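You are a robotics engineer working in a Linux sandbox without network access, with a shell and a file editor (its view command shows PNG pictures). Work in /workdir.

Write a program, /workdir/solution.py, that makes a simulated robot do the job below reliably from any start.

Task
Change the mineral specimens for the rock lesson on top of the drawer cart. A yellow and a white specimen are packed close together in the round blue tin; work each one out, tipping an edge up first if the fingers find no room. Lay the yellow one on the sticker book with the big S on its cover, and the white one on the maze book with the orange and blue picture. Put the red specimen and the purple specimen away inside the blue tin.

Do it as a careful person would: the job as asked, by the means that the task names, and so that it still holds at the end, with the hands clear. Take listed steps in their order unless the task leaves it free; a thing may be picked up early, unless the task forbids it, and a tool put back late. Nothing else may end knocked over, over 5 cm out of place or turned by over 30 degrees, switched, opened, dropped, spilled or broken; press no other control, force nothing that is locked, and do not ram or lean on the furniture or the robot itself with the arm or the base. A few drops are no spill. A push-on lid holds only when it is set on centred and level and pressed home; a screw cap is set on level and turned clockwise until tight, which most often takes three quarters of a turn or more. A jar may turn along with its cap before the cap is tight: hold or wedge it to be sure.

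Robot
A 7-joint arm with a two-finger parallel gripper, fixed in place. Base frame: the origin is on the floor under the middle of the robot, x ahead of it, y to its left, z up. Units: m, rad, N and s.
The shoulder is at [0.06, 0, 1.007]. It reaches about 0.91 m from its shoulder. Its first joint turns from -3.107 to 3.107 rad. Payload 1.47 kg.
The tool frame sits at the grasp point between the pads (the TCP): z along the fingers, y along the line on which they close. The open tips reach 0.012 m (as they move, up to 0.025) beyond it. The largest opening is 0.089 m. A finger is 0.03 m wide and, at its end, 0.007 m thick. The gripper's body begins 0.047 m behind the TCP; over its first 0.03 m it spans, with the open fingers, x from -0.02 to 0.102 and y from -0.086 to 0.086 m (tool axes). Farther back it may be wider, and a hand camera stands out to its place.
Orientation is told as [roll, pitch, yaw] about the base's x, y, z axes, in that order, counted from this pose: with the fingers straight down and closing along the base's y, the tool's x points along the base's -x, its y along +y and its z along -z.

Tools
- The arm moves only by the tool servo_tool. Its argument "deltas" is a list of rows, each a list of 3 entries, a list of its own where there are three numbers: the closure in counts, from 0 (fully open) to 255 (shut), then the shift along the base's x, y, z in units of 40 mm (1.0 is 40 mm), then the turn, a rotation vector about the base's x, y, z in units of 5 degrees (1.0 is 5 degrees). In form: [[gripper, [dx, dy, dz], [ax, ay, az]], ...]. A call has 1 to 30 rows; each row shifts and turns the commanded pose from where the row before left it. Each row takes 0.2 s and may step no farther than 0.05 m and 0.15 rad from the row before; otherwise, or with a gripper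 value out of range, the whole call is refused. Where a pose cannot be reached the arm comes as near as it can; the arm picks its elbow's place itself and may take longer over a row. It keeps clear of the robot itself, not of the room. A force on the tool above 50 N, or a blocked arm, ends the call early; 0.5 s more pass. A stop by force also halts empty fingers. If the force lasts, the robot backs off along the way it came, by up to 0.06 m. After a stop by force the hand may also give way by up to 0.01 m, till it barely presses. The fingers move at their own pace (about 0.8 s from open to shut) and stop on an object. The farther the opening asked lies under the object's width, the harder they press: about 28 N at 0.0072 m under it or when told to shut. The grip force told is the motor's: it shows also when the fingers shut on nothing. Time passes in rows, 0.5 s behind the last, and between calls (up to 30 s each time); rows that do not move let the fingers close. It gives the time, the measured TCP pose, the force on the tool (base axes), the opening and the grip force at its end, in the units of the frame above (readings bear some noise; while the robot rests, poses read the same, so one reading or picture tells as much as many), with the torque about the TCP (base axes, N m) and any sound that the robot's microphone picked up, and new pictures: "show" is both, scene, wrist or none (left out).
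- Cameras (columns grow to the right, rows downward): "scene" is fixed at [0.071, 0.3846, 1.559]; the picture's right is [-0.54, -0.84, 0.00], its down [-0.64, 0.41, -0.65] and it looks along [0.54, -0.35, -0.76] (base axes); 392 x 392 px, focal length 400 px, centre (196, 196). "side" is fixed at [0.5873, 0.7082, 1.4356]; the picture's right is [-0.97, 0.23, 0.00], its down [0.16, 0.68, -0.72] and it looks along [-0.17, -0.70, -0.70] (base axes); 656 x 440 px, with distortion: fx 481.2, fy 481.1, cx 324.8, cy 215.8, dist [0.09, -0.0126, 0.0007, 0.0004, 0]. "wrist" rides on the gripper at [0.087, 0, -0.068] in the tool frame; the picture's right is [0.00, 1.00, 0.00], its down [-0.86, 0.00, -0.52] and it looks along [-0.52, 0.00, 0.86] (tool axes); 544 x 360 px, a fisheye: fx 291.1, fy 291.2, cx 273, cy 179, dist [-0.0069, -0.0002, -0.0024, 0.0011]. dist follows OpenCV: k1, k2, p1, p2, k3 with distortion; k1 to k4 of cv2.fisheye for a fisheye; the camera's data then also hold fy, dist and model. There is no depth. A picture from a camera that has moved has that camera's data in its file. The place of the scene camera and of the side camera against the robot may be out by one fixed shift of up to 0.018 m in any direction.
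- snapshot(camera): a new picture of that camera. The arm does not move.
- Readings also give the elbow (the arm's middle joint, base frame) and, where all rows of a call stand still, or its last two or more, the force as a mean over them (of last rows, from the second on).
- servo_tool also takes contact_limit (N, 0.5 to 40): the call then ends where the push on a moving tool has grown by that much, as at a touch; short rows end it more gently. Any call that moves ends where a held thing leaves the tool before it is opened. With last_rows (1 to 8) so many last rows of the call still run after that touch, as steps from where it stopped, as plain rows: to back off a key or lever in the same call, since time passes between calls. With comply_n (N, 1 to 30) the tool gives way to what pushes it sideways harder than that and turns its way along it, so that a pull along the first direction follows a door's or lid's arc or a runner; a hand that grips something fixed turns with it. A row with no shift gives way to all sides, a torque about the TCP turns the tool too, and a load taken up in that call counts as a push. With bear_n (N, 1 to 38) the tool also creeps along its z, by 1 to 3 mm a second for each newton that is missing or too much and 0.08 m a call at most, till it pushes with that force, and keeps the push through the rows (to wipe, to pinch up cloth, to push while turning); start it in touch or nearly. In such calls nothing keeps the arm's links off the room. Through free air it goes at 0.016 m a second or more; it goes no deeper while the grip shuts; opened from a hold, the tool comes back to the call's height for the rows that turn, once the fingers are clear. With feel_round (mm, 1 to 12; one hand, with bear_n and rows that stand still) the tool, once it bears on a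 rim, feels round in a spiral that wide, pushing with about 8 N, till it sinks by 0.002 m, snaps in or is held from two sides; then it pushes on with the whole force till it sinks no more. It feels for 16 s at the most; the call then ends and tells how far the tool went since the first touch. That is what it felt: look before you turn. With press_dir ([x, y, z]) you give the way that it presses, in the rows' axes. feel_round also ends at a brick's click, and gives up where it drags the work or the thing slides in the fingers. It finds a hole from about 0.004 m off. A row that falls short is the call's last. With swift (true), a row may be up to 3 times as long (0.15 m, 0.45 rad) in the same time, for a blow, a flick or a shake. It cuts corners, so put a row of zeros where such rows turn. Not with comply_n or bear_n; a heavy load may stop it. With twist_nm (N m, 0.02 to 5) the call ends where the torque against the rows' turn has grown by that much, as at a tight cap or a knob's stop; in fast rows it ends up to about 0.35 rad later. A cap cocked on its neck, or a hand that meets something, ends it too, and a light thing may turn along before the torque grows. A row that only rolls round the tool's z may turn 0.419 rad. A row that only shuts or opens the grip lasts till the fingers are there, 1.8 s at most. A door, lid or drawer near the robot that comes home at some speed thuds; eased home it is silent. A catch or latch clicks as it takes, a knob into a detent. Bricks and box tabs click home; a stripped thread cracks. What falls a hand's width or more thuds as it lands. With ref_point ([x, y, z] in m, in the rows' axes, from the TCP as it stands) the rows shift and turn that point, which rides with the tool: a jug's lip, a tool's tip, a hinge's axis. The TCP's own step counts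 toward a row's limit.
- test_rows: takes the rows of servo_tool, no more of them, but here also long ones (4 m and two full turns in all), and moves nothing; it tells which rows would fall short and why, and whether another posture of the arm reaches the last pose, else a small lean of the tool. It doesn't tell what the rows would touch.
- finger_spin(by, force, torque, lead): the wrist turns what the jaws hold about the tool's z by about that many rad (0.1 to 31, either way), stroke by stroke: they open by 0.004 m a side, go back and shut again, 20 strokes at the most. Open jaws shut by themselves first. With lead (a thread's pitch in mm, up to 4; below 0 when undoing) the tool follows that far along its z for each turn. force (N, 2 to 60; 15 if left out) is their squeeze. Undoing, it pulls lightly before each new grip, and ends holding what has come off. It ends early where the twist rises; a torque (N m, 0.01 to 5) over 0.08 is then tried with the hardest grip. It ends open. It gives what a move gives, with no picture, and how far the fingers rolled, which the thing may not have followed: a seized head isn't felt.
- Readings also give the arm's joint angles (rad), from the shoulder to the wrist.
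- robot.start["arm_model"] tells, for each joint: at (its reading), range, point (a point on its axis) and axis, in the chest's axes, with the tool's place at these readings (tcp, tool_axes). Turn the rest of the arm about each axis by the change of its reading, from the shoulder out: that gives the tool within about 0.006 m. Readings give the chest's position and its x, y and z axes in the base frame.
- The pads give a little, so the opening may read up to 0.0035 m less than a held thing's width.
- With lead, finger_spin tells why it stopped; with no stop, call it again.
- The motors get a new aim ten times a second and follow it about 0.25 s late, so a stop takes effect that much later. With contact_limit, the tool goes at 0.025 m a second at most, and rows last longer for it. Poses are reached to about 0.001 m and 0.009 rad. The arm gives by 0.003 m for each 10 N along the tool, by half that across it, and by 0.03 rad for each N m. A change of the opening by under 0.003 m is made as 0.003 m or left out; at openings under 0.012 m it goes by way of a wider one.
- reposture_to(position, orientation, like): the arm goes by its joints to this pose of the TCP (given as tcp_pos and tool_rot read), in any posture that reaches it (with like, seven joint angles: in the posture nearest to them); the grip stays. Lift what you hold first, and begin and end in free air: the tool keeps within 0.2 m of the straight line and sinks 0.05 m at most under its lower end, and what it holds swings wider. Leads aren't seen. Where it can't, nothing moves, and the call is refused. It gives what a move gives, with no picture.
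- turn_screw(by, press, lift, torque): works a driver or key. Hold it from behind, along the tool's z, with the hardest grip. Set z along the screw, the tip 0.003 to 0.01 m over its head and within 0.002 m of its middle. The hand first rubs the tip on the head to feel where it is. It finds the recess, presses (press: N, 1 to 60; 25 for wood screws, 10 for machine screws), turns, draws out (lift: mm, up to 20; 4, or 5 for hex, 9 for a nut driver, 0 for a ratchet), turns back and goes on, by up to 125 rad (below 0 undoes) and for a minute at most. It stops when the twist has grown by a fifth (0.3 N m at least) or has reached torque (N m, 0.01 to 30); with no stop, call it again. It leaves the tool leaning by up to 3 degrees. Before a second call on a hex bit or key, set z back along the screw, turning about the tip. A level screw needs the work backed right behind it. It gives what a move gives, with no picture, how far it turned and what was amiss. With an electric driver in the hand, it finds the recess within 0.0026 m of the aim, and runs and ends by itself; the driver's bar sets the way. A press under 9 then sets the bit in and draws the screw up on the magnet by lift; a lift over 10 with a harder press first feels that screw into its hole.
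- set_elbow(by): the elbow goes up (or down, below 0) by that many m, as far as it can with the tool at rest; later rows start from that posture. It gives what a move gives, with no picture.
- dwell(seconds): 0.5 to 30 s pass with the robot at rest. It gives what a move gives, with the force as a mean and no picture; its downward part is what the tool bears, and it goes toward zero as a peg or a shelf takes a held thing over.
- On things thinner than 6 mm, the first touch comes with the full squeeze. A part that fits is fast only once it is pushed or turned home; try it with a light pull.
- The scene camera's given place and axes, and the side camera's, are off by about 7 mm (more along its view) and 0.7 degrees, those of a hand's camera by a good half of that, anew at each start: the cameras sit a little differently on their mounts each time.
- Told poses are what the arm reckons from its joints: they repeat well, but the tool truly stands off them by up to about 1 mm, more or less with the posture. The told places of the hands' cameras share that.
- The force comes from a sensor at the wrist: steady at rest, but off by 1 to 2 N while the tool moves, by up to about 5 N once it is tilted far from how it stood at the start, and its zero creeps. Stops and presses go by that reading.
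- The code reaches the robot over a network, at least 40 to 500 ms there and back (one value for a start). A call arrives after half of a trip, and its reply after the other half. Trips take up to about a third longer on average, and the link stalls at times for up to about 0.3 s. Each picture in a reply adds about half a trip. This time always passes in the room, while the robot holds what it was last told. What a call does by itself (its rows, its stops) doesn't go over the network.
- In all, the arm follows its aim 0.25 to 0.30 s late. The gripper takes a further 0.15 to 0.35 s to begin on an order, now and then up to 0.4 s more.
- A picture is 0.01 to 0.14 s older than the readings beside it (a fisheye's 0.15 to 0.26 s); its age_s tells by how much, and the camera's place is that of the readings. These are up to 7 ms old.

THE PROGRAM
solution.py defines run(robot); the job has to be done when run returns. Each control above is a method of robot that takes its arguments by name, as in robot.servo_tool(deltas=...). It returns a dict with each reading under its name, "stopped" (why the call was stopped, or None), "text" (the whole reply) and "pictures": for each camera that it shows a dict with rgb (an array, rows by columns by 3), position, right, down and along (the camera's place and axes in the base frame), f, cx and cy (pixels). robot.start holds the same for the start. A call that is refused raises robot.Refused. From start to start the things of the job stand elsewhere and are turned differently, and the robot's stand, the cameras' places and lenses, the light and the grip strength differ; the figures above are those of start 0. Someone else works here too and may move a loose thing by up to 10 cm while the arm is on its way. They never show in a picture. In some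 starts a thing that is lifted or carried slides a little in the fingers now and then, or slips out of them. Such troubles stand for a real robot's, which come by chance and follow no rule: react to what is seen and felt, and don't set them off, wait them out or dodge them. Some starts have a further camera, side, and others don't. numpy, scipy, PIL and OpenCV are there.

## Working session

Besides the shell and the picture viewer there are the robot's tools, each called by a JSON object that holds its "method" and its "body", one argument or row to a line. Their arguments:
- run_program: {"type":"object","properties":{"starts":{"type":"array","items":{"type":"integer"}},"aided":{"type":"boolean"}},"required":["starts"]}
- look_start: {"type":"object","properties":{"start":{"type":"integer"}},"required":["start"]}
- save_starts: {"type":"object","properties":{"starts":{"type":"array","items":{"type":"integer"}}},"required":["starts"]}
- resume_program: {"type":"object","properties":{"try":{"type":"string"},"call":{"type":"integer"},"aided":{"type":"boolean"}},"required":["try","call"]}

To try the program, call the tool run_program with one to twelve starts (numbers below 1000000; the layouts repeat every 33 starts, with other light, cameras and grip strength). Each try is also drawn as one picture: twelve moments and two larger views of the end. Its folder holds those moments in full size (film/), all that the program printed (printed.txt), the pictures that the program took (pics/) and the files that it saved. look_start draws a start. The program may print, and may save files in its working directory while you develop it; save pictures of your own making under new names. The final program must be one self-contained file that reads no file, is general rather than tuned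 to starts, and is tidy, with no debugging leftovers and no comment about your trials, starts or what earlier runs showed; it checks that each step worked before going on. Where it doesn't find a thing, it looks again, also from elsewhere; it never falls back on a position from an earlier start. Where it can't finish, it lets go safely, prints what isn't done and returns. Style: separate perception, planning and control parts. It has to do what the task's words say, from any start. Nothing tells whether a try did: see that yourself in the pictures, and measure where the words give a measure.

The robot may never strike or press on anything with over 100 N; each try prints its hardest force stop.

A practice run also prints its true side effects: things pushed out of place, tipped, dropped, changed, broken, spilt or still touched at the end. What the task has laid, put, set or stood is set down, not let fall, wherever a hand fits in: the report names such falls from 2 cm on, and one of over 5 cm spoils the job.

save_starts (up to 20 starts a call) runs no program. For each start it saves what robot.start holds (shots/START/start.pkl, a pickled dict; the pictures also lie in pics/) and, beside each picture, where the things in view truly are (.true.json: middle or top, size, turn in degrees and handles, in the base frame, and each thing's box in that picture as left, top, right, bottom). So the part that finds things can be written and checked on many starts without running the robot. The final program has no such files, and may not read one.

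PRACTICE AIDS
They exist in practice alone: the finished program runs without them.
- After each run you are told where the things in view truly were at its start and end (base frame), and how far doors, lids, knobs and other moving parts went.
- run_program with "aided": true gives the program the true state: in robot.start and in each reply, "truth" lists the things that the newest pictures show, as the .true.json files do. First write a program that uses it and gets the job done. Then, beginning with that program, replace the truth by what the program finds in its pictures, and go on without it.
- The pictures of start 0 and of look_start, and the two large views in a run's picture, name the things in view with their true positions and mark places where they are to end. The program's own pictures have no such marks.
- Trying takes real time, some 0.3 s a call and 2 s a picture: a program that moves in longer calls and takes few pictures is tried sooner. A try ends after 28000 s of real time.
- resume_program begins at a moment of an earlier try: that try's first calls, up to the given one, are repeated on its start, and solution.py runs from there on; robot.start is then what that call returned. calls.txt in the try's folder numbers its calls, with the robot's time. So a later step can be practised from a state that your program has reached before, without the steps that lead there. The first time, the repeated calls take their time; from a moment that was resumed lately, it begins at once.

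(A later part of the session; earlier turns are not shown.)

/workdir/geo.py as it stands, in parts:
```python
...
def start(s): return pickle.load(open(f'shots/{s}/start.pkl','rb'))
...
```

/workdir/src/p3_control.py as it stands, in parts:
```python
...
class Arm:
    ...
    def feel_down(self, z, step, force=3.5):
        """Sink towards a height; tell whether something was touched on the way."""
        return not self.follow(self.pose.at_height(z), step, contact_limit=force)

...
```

{"method": "run_program", "body": {
  "starts": [0,4],
  "aided": true
}}

```text
start 0: the program ran to its end; ended at 246 s after 149 calls; force stops 0; side effects: none; picture: runs/009_start0/film.png
truly, at the start (base frame, m): pyrite specimen middle [0.622, 0.111, 0.805], turned 180.0 degrees; sticker book middle [0.473, 0.234, 0.793], turned -100.0 degrees; quartz specimen middle [0.674, 0.112, 0.808], turned -180.0 degrees; puzzle book middle [0.482, 0.028, 0.792], turned -80.0 degrees; jasper specimen middle [0.57, 0.367, 0.801], turned 32.0 degrees; notions tin middle [0.65, 0.11, 0.81], turned 180.0 degrees; amethyst specimen middle [0.586, -0.036, 0.803], turned -177.0 degrees; pocket paint case middle [0.503, -0.275, 0.814], turned -90.0 degrees; copier copy key middle [0.493, -0.468, 0.901], slid to -0.0 (shut 0.0, open 0.003); pencil box middle [0.648, -0.29, 0.829], turned -90.0 degrees; copier power key middle [0.588, -0.468, 0.901], slid to -0.0 (shut 0.0, open 0.003)
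truly, at the end (base frame, m): pyrite specimen middle [0.469, 0.235, 0.807], turned 180.0 degrees; sticker book middle [0.473, 0.234, 0.793], turned -100.0 degrees; quartz specimen middle [0.483, 0.03, 0.809], turned 175.0 degrees; puzzle book middle [0.482, 0.028, 0.792], turned -80.0 degrees; jasper specimen middle [0.674, 0.12, 0.805], turned 30.0 degrees; notions tin middle [0.65, 0.11, 0.81], turned 180.0 degrees; amethyst specimen middle [0.625, 0.111, 0.807], turned -178.0 degrees
truly, parts that move: copier copy key slides from 0 (shut) to 3 (open) mm: -0 at the start, -0 to -0 on the way, -0 at the end; copier power key slides from 0 (shut) to 3 (open) mm: -0 at the start, -0 to -0 on the way, -0 at the end; cart crayon drawer slides from 0 (shut) to 230 (open) mm: 0 at the start, 0 to 0 on the way, 0 at the end; cart pencil drawer slides from 0 (shut) to 230 (open) mm: 0 at the start, 0 to 0 on the way, 0 at the end; cart marker drawer slides from 0 (shut) to 230 (open) mm: 0 at the start, 0 to 0 on the way, 0 at the end; cart letter drawer slides from 0 (shut) to 230 (open) mm: 0 at the start, 0 to 0 on the way, 0 at the end
Setback: the red specimen has been moved.
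All four specimens are in their places.

start 4: the program ran to its end; ended at 334 s after 190 calls; force stops 0; side effects: none; picture: runs/009_start4/film.png
truly, at the start (base frame, m): pyrite specimen middle [0.573, 0.223, 0.805], turned 180.0 degrees; sticker book middle [0.425, 0.337, 0.793], turned -112.0 degrees; quartz specimen middle [0.624, 0.224, 0.808], turned 180.0 degrees; puzzle book middle [0.428, 0.09, 0.792], turned -54.0 degrees; jasper specimen middle [0.56, 0.357, 0.801], turned 140.0 degrees; notions tin middle [0.6, 0.223, 0.81], turned 180.0 degrees; amethyst specimen middle [0.606, 0.04, 0.803], turned -175.0 degrees; cart crayon drawer middle [0.508, 0.165, 0.704], slid to 0.0 (shut 0.0, open 0.23); pocket paint case middle [0.453, -0.275, 0.814], turned -90.0 degrees; pencil box middle [0.598, -0.29, 0.829], turned -90.0 degrees
truly, at the end (base frame, m): pyrite specimen middle [0.422, 0.338, 0.807], turned 180.0 degrees; sticker book middle [0.425, 0.337, 0.793], turned -112.0 degrees; quartz specimen middle [0.431, 0.09, 0.809], turned 153.0 degrees; puzzle book middle [0.428, 0.09, 0.792], turned -54.0 degrees; jasper specimen middle [0.632, 0.229, 0.805], turned -160.0 degrees; notions tin middle [0.603, 0.221, 0.81], turned 179.0 degrees; amethyst specimen middle [0.591, 0.2, 0.8], turned 128.0 degrees
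truly, parts that move: cart crayon drawer slides from 0 (shut) to 230 (open) mm: 0 at the start, 0 to 0 on the way, 0 at the end; cart pencil drawer slides from 0 (shut) to 230 (open) mm: 0 at the start, 0 to 0 on the way, 0 at the end; cart marker drawer slides from 0 (shut) to 230 (open) mm: 0 at the start, 0 to 0 on the way, 0 at the end; cart letter drawer slides from 0 (shut) to 230 (open) mm: 0 at the start, 0 to 0 on the way, 0 at the end
Setback: the white specimen slipped out of the fingers.
Setback: the red specimen has been moved.
Setback: the purple specimen slipped out of the fingers.
All four specimens are in their places.
```

```bash
cd /workdir && grep -v snap runs/009_start4/dbg.txt | grep -v " 1 rows  " | sed -n '14,200p' | sed 's/contact_limit/cl/' | cut -c1-175
```

```text
17 t 29.7 23 rows  [0.4416, 0.1639, 1.1805] [0 0 0] g 0 0.0887 0.1 [0.5, -0.1, 0.4] J7 -2.478 
20 t 35.4 13 rows  [0.5768, 0.1715, 0.8998] [  0   9 -90] g 0 0.0887 0.1 [0.2, 0.0, -0.2] J7 -1.791 
23 t 38.3 3 rows  [0.5773, 0.1472, 0.8828] [  0  25 -90] g 0 0.0887 0.1 [-0.2, -0.2, -0.2] J7 -2.046 
  * merge_views [] -> Stone([0.5749 0.2222] z 0.8065) 0.0s
  * merge_views [] -> Stone([0.6227 0.2234] z 0.8120) 0.0s
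  * plan_grasp ['yellow'] -> Grasp(Pose([0.5783 0.224  0.7952] yaw -10 lean 0) open 0.0472 w 0.0322 cost 0.54) 0.4s
  * plan_placing ['yellow', 'sticker book'] -> Pose([0.4278 0.3384 0.7972] yaw -10 lean 0) 0.2s
26 t 43.7 12 rows  [0.5776, 0.2241, 0.8846] [  0   0 -10] g 120 0.0473 0.1 [-0.2, -0.9, 0.2] J7 -2.889 
27 t 44.9 2 rows  [0.5778, 0.2242, 0.8847] [  0   0 -10] g 120 0.0473 0.1 [-0.2, -0.8, -0.1] J7 -2.887 
28 t 50.1 22 rows {'cl': 3.5} [0.5783, 0.2234, 0.8205] [  0   0 -10] g 120 0.0473 0.1 [0.0, -0.3, 0.2] J7 -2.941 
  * still_there ['yellow'] -> True 0.0s
31 t 53.2 2 rows  [0.5782, 0.2236, 0.8206] [  0   0 -10] g 180 0.0312 17.8 [0.2, -0.2, 0.2] J7 -2.939 
      truth pyrite [0.572, 0.223, 0.805] 180.0 0
32 t 54.6 3 rows  [0.5779, 0.2236, 0.8259] [  0   0 -10] g 180 0.0312 17.5 [-0.1, -0.2, -0.7] J7 -2.934 
      truth pyrite [0.572, 0.223, 0.81] 180.0 0
  * plan_placing ['yellow', 'sticker book'] -> Pose([0.4278 0.3384 0.7972] yaw -10 lean 0) 0.2s
33 t 56.4 4 rows  [0.5776, 0.2238, 0.8689] [  0   0 -10] g 180 0.0312 17.8 [0.2, -0.1, -0.8] J7 -2.901 
      truth pyrite [0.572, 0.223, 0.853] 180.0 0
34 t 58.9 8 rows  [0.4279, 0.3382, 0.8684] [  0   0 -10] g 180 0.0312 17.7 [0.1, -0.3, -0.7] J7 -2.501 
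      truth pyrite [0.422, 0.338, 0.853] 180.0 0
  * goal_in_place ['sticker book'] -> True 0.0s
37 t 64.5 17 rows {'cl': 3.5} [0.4276, 0.3379, 0.8274] [  0   0 -10] g 180 0.0312 18.3 [-0.1, 0.4, -0.5] J7 -2.555 
      truth pyrite [0.422, 0.338, 0.812] 180.0 0
38 t 67.2 14 rows {'cl': 3.5} [0.4285, 0.3383, 0.8228] [  0   0 -10] g 180 0.0312 17.5 [-0.1, -0.2, 0.6] J7 -2.562 stopped in row 10: the force on the tool changed by as much 
      truth pyrite [0.423, 0.338, 0.807] 180.0 0
39 t 68.9 2 rows  [0.4275, 0.3381, 0.8228] [  0   0 -10] g 142 0.0395 0.1 [0.2, 0.0, 0.0] J7 -2.56 
      truth pyrite [0.422, 0.338, 0.807] 180.0 0
40 t 70.8 6 rows  [0.4275, 0.3379, 0.8833] [  0   0 -10] g 142 0.0395 0.1 [0.2, 0.1, 0.2] J7 -2.456 
41 t 73.5 9 rows  [0.4463, 0.1636, 1.1796] [0 0 0] g 0 0.0885 0.0 [-0.2, 0.4, 0.6] J7 -2.505 
44 t 79.1 13 rows  [0.6079, 0.1734, 0.8992] [  0   9 -90] g 0 0.0885 0.1 [0.3, 0.0, 0.1] J7 -1.808 
47 t 82.2 3 rows  [0.6085, 0.1487, 0.8816] [  0  25 -90] g 0 0.0885 0.1 [0.4, 0.1, 0.3] J7 -2.047 
  * merge_views [] -> Stone([0.6227 0.2231] z 0.8115) 0.0s
  * plan_grasp ['white'] -> Grasp(Pose([0.6197 0.2234 0.7962] yaw 5 lean 4) open 0.0506 w 0.0346 cost 0.69) 0.2s
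  * plan_placing ['white', 'maze book'] -> Pose([0.427  0.0889 0.7972] yaw 5 lean 4) 0.2s
50 t 87.9 14 rows  [0.6174, 0.2228, 0.8843] [ 0 -4  5] g 110 0.0505 0.1 [0.2, 0.0, 0.3] J7 -3.056 
51 t 89.1 2 rows  [0.6172, 0.2228, 0.8841] [ 0 -4  5] g 110 0.0505 0.1 [-0.1, 0.0, 0.2] J7 -3.056 
52 t 94.3 22 rows {'cl': 3.5} [0.6176, 0.2226, 0.8201] [ 0 -4  5] g 110 0.0505 0.0 [0.3, -0.1, 0.3] J7 -3.068 
  * still_there ['white'] -> True 0.0s
55 t 98.1 2 rows  [0.6177, 0.2226, 0.8206] [ 0 -4  5] g 173 0.0355 24.8 [0.4, 0.0, 0.4] J7 -3.068 
      truth quartz [0.624, 0.223, 0.808] 179.0 0
56 t 100.7 3 rows  [0.6174, 0.2228, 0.8252] [ 0 -4  5] g 173 0.0352 24.1 [0.2, 0.1, 0.4] J7 -3.023 
      truth quartz [0.625, 0.224, 0.808] -179.0 0
  * plan_placing ['white', 'maze book'] -> Pose([0.427  0.0889 0.7972] yaw 5 lean 4) 0.2s
57 t 102.6 4 rows  [0.6167, 0.2227, 0.8681] [ 0 -4  5] g 173 0.0293 0.1 [0.3, 0.2, -0.2] J7 -2.997 stopped in row 4: the held thing left the tool; the commanded pose is 
      truth quartz [0.628, 0.227, 0.808] 153.0 0
      truth notions [0.603, 0.222, 0.81] 179.0 0
58 t 103.8 2 rows  [0.6167, 0.2227, 0.8842] [ 0 -4  5] g 173 0.0293 0.1 [0.1, 0.1, 0.1] J7 -2.988 
59 t 106.4 9 rows  [0.4459, 0.1662, 1.1794] [0 0 0] g 0 0.0887 0.1 [0.1, 0.4, -0.4] J7 -2.691 
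62 t 112.1 13 rows  [0.6086, 0.1765, 0.8995] [  0   9 -90] g 0 0.0887 0.0 [0.2, 0.1, 0.4] J7 -1.583 
65 t 115.2 3 rows  [0.608, 0.1511, 0.882] [  0  25 -90] g 0 0.0887 0.1 [0.3, 0.2, 0.2] J7 -1.906 
  * merge_views [] -> Stone([0.6268 0.2257] z 0.8080) 0.0s
  * plan_grasp ['white'] -> Grasp(Pose([0.6151 0.2283 0.7957] yaw -15 lean 2) open 0.0489 w 0.0349 cost 2.24) 0.2s
  * plan_placing ['white', 'maze book'] -> Pose([0.4186 0.0922 0.7967] yaw -15 lean 2) 0.2s
68 t 120.2 11 rows  [0.6142, 0.2293, 0.8841] [  0  -2 -15] g 115 0.0488 0.1 [0.0, 0.1, -0.3] J7 -2.602 
69 t 121.4 2 rows  [0.6139, 0.2289, 0.8842] [  0  -2 -15] g 115 0.0488 0.0 [0.2, 0.2, -0.1] J7 -2.601 
70 t 126.6 22 rows {'cl': 3.5} [0.6139, 0.228, 0.8199] [  0  -2 -15] g 115 0.0488 0.1 [0.1, 0.4, 0.5] J7 -2.616 
  * still_there ['white'] -> True 0.0s
73 t 129.9 2 rows  [0.6139, 0.2283, 0.8202] [  0  -2 -15] g 172 0.0345 17.2 [0.4, 0.5, 0.6] J7 -2.616 
      truth quartz [0.627, 0.225, 0.808] 153.0 0
      truth notions [0.603, 0.221, 0.81] 179.0 0
74 t 131.3 3 rows  [0.6136, 0.2283, 0.8254] [  0  -2 -15] g 172 0.0345 17.3 [0.3, 0.0, -0.3] J7 -2.627 
      truth quartz [0.627, 0.225, 0.813] 153.0 0
  * plan_placing ['white', 'maze book'] -> Pose([0.4186 0.0922 0.7967] yaw -15 lean 2) 0.2s
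75 t 133.2 4 rows  [0.6138, 0.2289, 0.8689] [  0  -2 -15] g 172 0.0345 17.9 [0.4, 0.1, -0.6] J7 -2.604 
      truth quartz [0.627, 0.226, 0.857] 153.0 0
76 t 136.1 10 rows  [0.4168, 0.093, 0.8686] [  0  -2 -15] g 172 0.0345 17.1 [0.1, 0.2, -0.6] J7 -2.473 
      truth quartz [0.43, 0.09, 0.856] 153.0 0
  * goal_in_place ['maze book'] -> True 0.0s
79 t 141.8 17 rows {'cl': 3.5} [0.4167, 0.0924, 0.8261] [  0  -2 -15] g 172 0.0345 17.0 [0.2, 0.3, -0.4] J7 -2.517 
      truth quartz [0.43, 0.089, 0.814] 153.0 0
80 t 144.2 14 rows {'cl': 3.5} [0.4173, 0.0923, 0.8216] [  0  -2 -15] g 172 0.0345 17.6 [-0.3, 0.1, 1.0] J7 -2.525 stopped in row 8: the force on the tool changed by as much a
      truth quartz [0.43, 0.089, 0.809] 153.0 0
81 t 145.8 2 rows  [0.4174, 0.0923, 0.8216] [  0  -2 -15] g 133 0.0425 0.0 [0.0, 0.2, 0.3] J7 -2.525 
      truth quartz [0.431, 0.09, 0.809] 153.0 0
82 t 147.9 6 rows  [0.4169, 0.0927, 0.8844] [  0  -2 -15] g 133 0.0425 0.0 [-0.1, 0.0, 0.1] J7 -2.466 
83 t 150.3 8 rows  [0.4466, 0.1667, 1.1803] [0 0 1] g 0 0.0887 0.1 [0.5, 0.4, -0.1] J7 -2.7 
86 t 156.2 13 rows  [0.6016, 0.1699, 0.8982] [  0   9 -90] g 0 0.0887 0.0 [-0.4, 0.2, 0.2] J7 -1.574 
89 t 159.2 3 rows  [0.6024, 0.1454, 0.8819] [  0  25 -90] g 0 0.0887 0.0 [0.0, 0.4, 0.2] J7 -1.899 
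92 t 163.2 4 rows  [0.5563, 0.3022, 0.8987] [  0   9 -90] g 0 0.0887 0.0 [0.2, 0.1, 0.1] J7 -1.307 
95 t 166.9 3 rows  [0.5551, 0.2792, 0.8818] [  0  25 -90] g 0 0.0887 0.0 [0.5, 0.3, 0.5] J7 -1.662 
  * merge_views [] -> Stone([0.5597 0.3581] z 0.7960) 0.0s
  * plan_grasp ['red'] -> Grasp(Pose([0.5601 0.3584 0.7912] yaw -50 lean 0) open 0.0540 w 0.0380 cost 0.21) 0.7s
  * plan_placing ['red', 'tin'] -> Pose([0.6306 0.2197 0.7952] yaw -5 lean 6) 0.3s
98 t 171.7 7 rows  [0.5601, 0.3587, 0.884] [  0   0 -50] g 100 0.054 0.0 [0.3, 0.0, -0.1] J7 -1.775 
99 t 172.9 2 rows  [0.5596, 0.3591, 0.8843] [  0   0 -50] g 100 0.054 0.0 [0.1, 0.0, 0.2] J7 -1.775 
100 t 178.3 23 rows {'cl': 3.5} [0.5599, 0.3586, 0.8147] [  0   0 -50] g 100 0.054 0.1 [0.0, 0.0, 0.7] J7 -1.791 
      truth jasper [0.612, 0.338, 0.801] 139.0 0
  * still_there ['red'] -> False 0.0s
103 t 181.8 6 rows  [0.5597, 0.3588, 0.884] [  0   0 -50] g 100 0.054 0.1 [-0.1, 0.6, 0.3] J7 -1.777 
104 t 184.7 10 rows  [0.446, 0.1646, 1.1798] [0 0 1] g 0 0.0887 0.0 [0.4, 0.2, -0.1] J7 -2.705 
107 t 190.4 13 rows  [0.6016, 0.1701, 0.8989] [  0   9 -90] g 0 0.0887 0.1 [-0.3, -0.1, 0.9] J7 -1.573 
110 t 193.4 3 rows  [0.6019, 0.1455, 0.8822] [  0  25 -90] g 0 0.0887 0.0 [0.3, 0.3, 0.2] J7 -1.899 
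113 t 197.4 4 rows  [0.6072, 0.2838, 0.8988] [  0   9 -90] g 0 0.0887 0.0 [0.0, 0.5, 0.3] J7 -1.389 
116 t 201.9 3 rows  [0.6068, 0.2605, 0.8817] [  0  25 -90] g 0 0.0887 0.0 [-0.1, -0.1, 0.2] J7 -1.7 
  * merge_views [] -> Stone([0.6115 0.3383] z 0.7980) 0.0s
  * plan_grasp ['red'] -> Grasp(Pose([0.6119 0.3385 0.7917] yaw -55 lean 2) open 0.0534 w 0.0374 cost 0.36) 0.4s
  * plan_placing ['red', 'tin'] -> Pose([0.6307 0.2298 0.7957] yaw 15 lean 6) 0.3s
119 t 207.1 6 rows  [0.6112, 0.34, 0.8843] [  0  -2 -55] g 102 0.0527 0.1 [-0.1, 0.1, 0.6] J7 -1.754 
120 t 208.3 2 rows  [0.6112, 0.3398, 0.8842] [  0  -2 -55] g 102 0.0527 0.0 [-0.2, 0.2, 0.4] J7 -1.754 
121 t 213.7 23 rows {'cl': 3.5} [0.6113, 0.3399, 0.8143] [  0  -2 -55] g 102 0.0527 0.0 [-0.4, 0.0, 0.1] J7 -1.761 
  * still_there ['red'] -> True 0.0s
124 t 217.3 2 rows  [0.6107, 0.3399, 0.8151] [  0  -2 -55] g 165 0.04 25.5 [-0.1, -0.1, 0.5] J7 -1.761 
      truth jasper [0.612, 0.338, 0.801] 138.0 0
125 t 218.7 3 rows  [0.611, 0.3396, 0.8198] [  0  -2 -55] g 165 0.04 25.7 [-0.1, 0.2, -0.4] J7 -1.759 
      truth jasper [0.612, 0.338, 0.805] 138.0 0
  * plan_placing ['red', 'tin'] -> Pose([0.6307 0.2283 0.7957] yaw 10 lean 6) 0.3s
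126 t 220.6 4 rows  [0.6109, 0.3401, 0.8667] [  0  -2 -55] g 165 0.04 25.5 [-0.3, 0.3, 0.0] J7 -1.759 
      truth jasper [0.612, 0.338, 0.852] 138.0 0
127 t 223.4 9 rows  [0.6276, 0.2285, 0.8676] [ 0 -6 10] g 165 0.04 24.9 [0.0, 0.1, -0.2] J7 -3.005 
      truth jasper [0.631, 0.229, 0.853] -157.0 4
  * goal_in_place ['tin'] -> True 0.0s
130 t 229.2 18 rows {'cl': 3.5} [0.6277, 0.2287, 0.8239] [ 0 -6 10] g 165 0.04 25.2 [-0.2, 0.2, -0.3] J7 -2.991 
      truth jasper [0.631, 0.229, 0.81] -157.0 4
131 t 231.7 14 rows {'cl': 3.5} [0.6281, 0.2284, 0.8199] [ 0 -6 10] g 165 0.04 25.4 [0.0, 0.1, 1.0] J7 -2.991 stopped in row 8: the force on the tool changed by as much as was
      truth jasper [0.631, 0.229, 0.805] -157.0 4
132 t 233.3 2 rows  [0.6281, 0.2284, 0.8199] [ 0 -6 10] g 117 0.0485 0.1 [-0.1, 0.2, 0.5] J7 -2.991 
      truth jasper [0.632, 0.229, 0.805] -160.0 0
133 t 235.3 6 rows  [0.6275, 0.2282, 0.8844] [ 0 -6 10] g 117 0.0485 0.0 [-0.1, -0.2, 0.2] J7 -2.974 
134 t 238.1 9 rows  [0.4467, 0.1641, 1.1806] [0 0 0] g 0 0.0887 0.1 [-0.1, 0.0, 0.4] J7 -2.73 
137 t 243.8 13 rows  [0.6026, 0.1695, 0.8997] [  0   9 -90] g 0 0.0887 0.0 [0.2, 0.3, 0.7] J7 -1.508 
140 t 247.4 3 rows  [0.6021, 0.1452, 0.8816] [  0  25 -89] g 0 0.0885 0.1 [0.4, 0.4, -0.1] J7 -1.852 
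  * merge_views [] -> Stone([0.6294 0.2281] z 0.8055) 0.0s
143 t 250.8 4 rows  [0.6035, -0.008, 0.8984] [  0   9 -90] g 0 0.0885 0.2 [0.4, 0.0, 0.5] J7 -1.85 
146 t 254.6 3 rows  [0.605, -0.0322, 0.8817] [  0  25 -89] g 0 0.0885 0.0 [0.2, 0.5, -0.2] J7 -2.136 
  * merge_views [] -> Stone([0.6083 0.0405] z 0.8030) 0.0s
  * plan_grasp ['purple'] -> Grasp(Pose([0.6083 0.041  0.7917] yaw 0 lean 2) open 0.0541 w 0.0381 cost 0.44) 0.5s
  * plan_placing ['purple', 'tin'] -> Pose([0.5811 0.2213 0.7957] yaw 0 lean 2) 1.4s
149 t 261.5 13 rows  [0.6072, 0.0416, 0.8844] [ 0 -2  0] g 100 0.0535 0.0 [0.2, 0.3, 0.7] J7 -3.06 
150 t 262.7 2 rows  [0.6072, 0.0414, 0.8842] [ 0 -2  0] g 100 0.0535 0.1 [0.2, 0.7, 0.6] J7 -3.06 
151 t 268.1 23 rows {'cl': 3.5} [0.6072, 0.0414, 0.8144] [ 0 -2  0] g 100 0.0535 0.0 [0.2, 0.2, 0.3] J7 -3.051 
  * still_there ['purple'] -> True 0.0s
154 t 271.2 2 rows  [0.6075, 0.0415, 0.8153] [ 0 -2  0] g 163 0.0385 20.1 [0.2, 0.3, 0.5] J7 -3.051 
      truth amethyst [0.606, 0.041, 0.803] -175.0 0
155 t 272.6 3 rows  [0.6073, 0.0413, 0.8202] [ 0 -2  0] g 163 0.0385 19.7 [0.1, 0.5, -0.4] J7 -3.051 
      truth amethyst [0.606, 0.041, 0.809] -175.0 0
  * plan_placing ['purple', 'tin'] -> Pose([0.5811 0.2213 0.7957] yaw 0 lean 2) 1.3s
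156 t 275.8 4 rows  [0.6072, 0.0411, 0.8676] [ 0 -2  0] g 163 0.0295 0.0 [0.1, 0.3, 0.3] J7 -3.053 stopped in row 4: the held thing left the tool; the commanded pose is 
      truth amethyst [0.592, 0.11, 0.797] 163.0 148
157 t 277.0 2 rows  [0.607, 0.0412, 0.8843] [ 0 -2  0] g 163 0.0325 0.0 [0.1, 0.3, 0.3] J7 -3.053 
      truth amethyst [0.593, 0.109, 0.796] 164.0 154
158 t 279.8 9 rows  [0.4466, 0.1661, 1.1803] [0 0 0] g 0 0.0887 0.0 [0.2, 0.3, 0.6] J7 -2.756 
161 t 285.5 13 rows  [0.6021, 0.1705, 0.8996] [  0   9 -90] g 0 0.0887 0.0 [0.7, 0.6, 0.7] J7 -1.393 
164 t 288.5 3 rows  [0.6016, 0.1448, 0.8824] [  0  25 -90] g 0 0.0887 0.1 [0.2, 0.6, 0.0] J7 -1.745 
  * merge_views [] -> Stone([0.6294 0.2281] z 0.8050) 0.0s
167 t 291.5 3 rows  [0.5905, 0.0609, 0.8992] [  0   9 -90] g 0 0.0887 0.1 [0.1, 0.6, 0.3] J7 -1.616 
170 t 294.6 3 rows  [0.5912, 0.0359, 0.8823] [  0  25 -90] g 0 0.0887 0.0 [0.1, 0.6, 0.0] J7 -1.941 
  * merge_views [] -> Stone([0.5955 0.11  ] z 0.7985) 0.0s
  * plan_grasp ['purple'] -> Grasp(Pose([0.5958 0.1101 0.7912] yaw -80 lean 0) open 0.0534 w 0.0374 cost 0.31) 0.5s
  * plan_placing ['purple', 'tin'] -> Pose([0.593  0.1999 0.7952] yaw -115 lean 0) 0.9s
173 t 299.8 4 rows  [0.5952, 0.1096, 0.8835] [  0   0 -80] g 102 0.0535 0.1 [-0.2, 0.3, 0.3] J7 -1.524 
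174 t 301.8 2 rows  [0.596, 0.1109, 0.8844] [  0   0 -80] g 102 0.0535 0.1 [-0.1, 0.6, 0.2] J7 -1.522 
175 t 307.2 23 rows {'cl': 3.5} [0.5956, 0.1109, 0.8152] [  0   0 -80] g 102 0.0535 0.1 [0.1, 0.5, 0.2] J7 -1.513 
  * still_there ['purple'] -> True 0.0s
178 t 310.8 2 rows  [0.5956, 0.111, 0.8154] [  0   0 -80] g 165 0.038 22.5 [-0.1, 0.5, 0.2] J7 -1.511 
      truth amethyst [0.594, 0.109, 0.797] 163.0 154
179 t 312.2 3 rows  [0.5952, 0.111, 0.8204] [  0   0 -80] g 165 0.038 22.9 [0.0, 0.5, -0.4] J7 -1.513 
      truth amethyst [0.594, 0.109, 0.801] 163.0 154
  * plan_placing ['purple', 'tin'] -> Pose([0.593  0.1999 0.7952] yaw -115 lean 0) 0.9s
180 t 314.7 4 rows  [0.5951, 0.1106, 0.8676] [  0   0 -80] g 165 0.038 22.4 [0.0, 0.5, -0.1] J7 -1.518 
      truth amethyst [0.594, 0.109, 0.849] 163.0 154
181 t 316.5 5 rows  [0.5927, 0.2004, 0.8676] [   0    0 -115] g 165 0.038 22.3 [0.2, 0.4, -0.6] J7 -0.761 
      truth amethyst [0.591, 0.2, 0.849] 128.0 154
      truth amethyst [0.59, 0.2, 0.848] 128.0 154
  * goal_in_place ['tin'] -> True 0.0s
184 t 322.4 18 rows {'cl': 3.5} [0.5927, 0.2004, 0.8241] [   0    0 -115] g 165 0.038 22.1 [0.1, 0.6, -0.3] J7 -0.777 
      truth amethyst [0.591, 0.2, 0.805] 128.0 154
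185 t 325.0 14 rows {'cl': 3.5} [0.5927, 0.2005, 0.8195] [   0    0 -115] g 165 0.038 22.8 [0.5, 0.7, 0.6] J7 -0.777 stopped in row 9: the force on the tool changed by as much
      truth amethyst [0.591, 0.2, 0.801] 128.0 154
186 t 326.6 2 rows  [0.5927, 0.2005, 0.8195] [   0    0 -115] g 123 0.046 0.1 [0.5, 0.6, 0.2] J7 -0.777 
      truth amethyst [0.591, 0.2, 0.8] 128.0 154
187 t 328.6 6 rows  [0.5924, 0.2001, 0.8838] [   0    0 -115] g 123 0.046 0.0 [0.1, 0.7, -0.2] J7 -0.775 
188 t 332.8 16 rows  [0.445, 0.1634, 1.1798] [0 0 0] g 0 0.0887 0.0 [-0.3, 0.2, 0.0] J7 -2.752 
```

View /workdir/runs/009_start4/film.png

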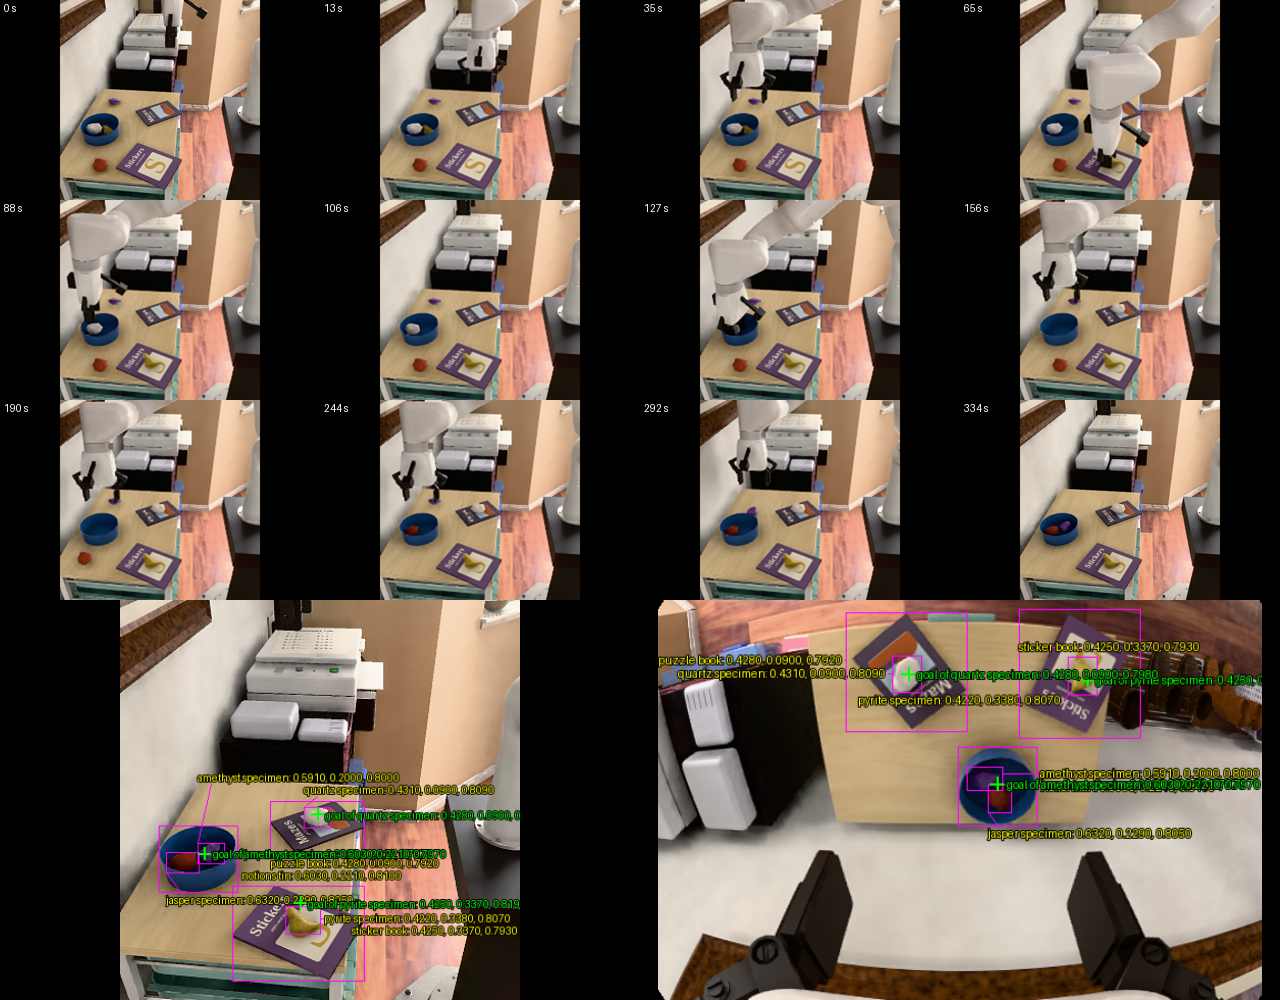

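```bash
cd /workdir && cat > rep.py <<'EOF'
import sys,glob,re
for d in sorted(glob.glob(f'runs/{sys.argv[1]}_start*'),key=lambda d:int(re.findall(r'start(\d+)',d)[0])):
    o=[]; L=open(d+'/dbg.txt').read().splitlines(); T={}
    for i,l in enumerate(L):
        if m:=re.search(r"plan_grasp \['(\w)\w+'\] -> (?:None|.*yaw (\S+) lean (\d+).* w (\S+) cost (\S+)\))",l):
            o.append(f"\n    {m[1]}:none" if m[2] is None else f"| {m[1]} {m[2]}/{m[3]} w{float(m[4])*1e3:.0f} c{float(m[5]):.1f}")
        elif 'plan_placing' in l and ('None' in l or 'cart' in l): o.append('P:'+('None' if 'None' in l else 'cart'))
        elif 'plan_tipping' in l: o.append('TIP')
        elif '-> False' in l or 'fit_mount [] -> None' in l: o.append(l.split()[1]+'!')
        elif 'Traceback' in l: o.append('CRASH '+L[-2])
        elif 'held thing left' in l:
            j=i+1
            while j<len(L) and 'truth' in L[j]:
                k=L[j].split()[1]; p=eval(re.search(r'\[.*\]',L[j])[0]); o.append('SLIP@%s %s from %s to %s'%(l.split()[0],k[:3],T[k],p)); j+=1
            if j==i+1: o.append('SLIP@'+l.split()[0])
        elif 'stopped' in l and ' 14 rows' not in l and ' 13 rows' not in l: o.append('stop@%s z%s'%(l.split()[0],re.search(r', (\S+)\]',l)[1]))
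        if 'truth' in l: T[l.split()[1]]=eval(re.search(r'\[.*\]',l)[0])
    print(d[9:],*o)
EOF
python rep.py 009
```

```text
start0 | y -10/0 w32 c0.8 | w 5/6 w35 c0.7 | r 35/0 w39 c0.2 still_there! | r 20/0 w39 c0.1 | p -5/0 w39 c0.5
start4 | y -10/0 w32 c0.5 | w 5/4 w35 c0.7 SLIP@57 qua from [0.625, 0.224, 0.808] to [0.628, 0.227, 0.808] SLIP@57 not from [0.6, 0.223, 0.81] to [0.603, 0.222, 0.81] | w -15/2 w35 c2.2 | r -50/0 w38 c0.2 still_there! | r -55/2 w37 c0.4 | p 0/2 w38 c0.4 SLIP@156 ame from [0.606, 0.041, 0.809] to [0.592, 0.11, 0.797] | p -80/0 w37 c0.3
```

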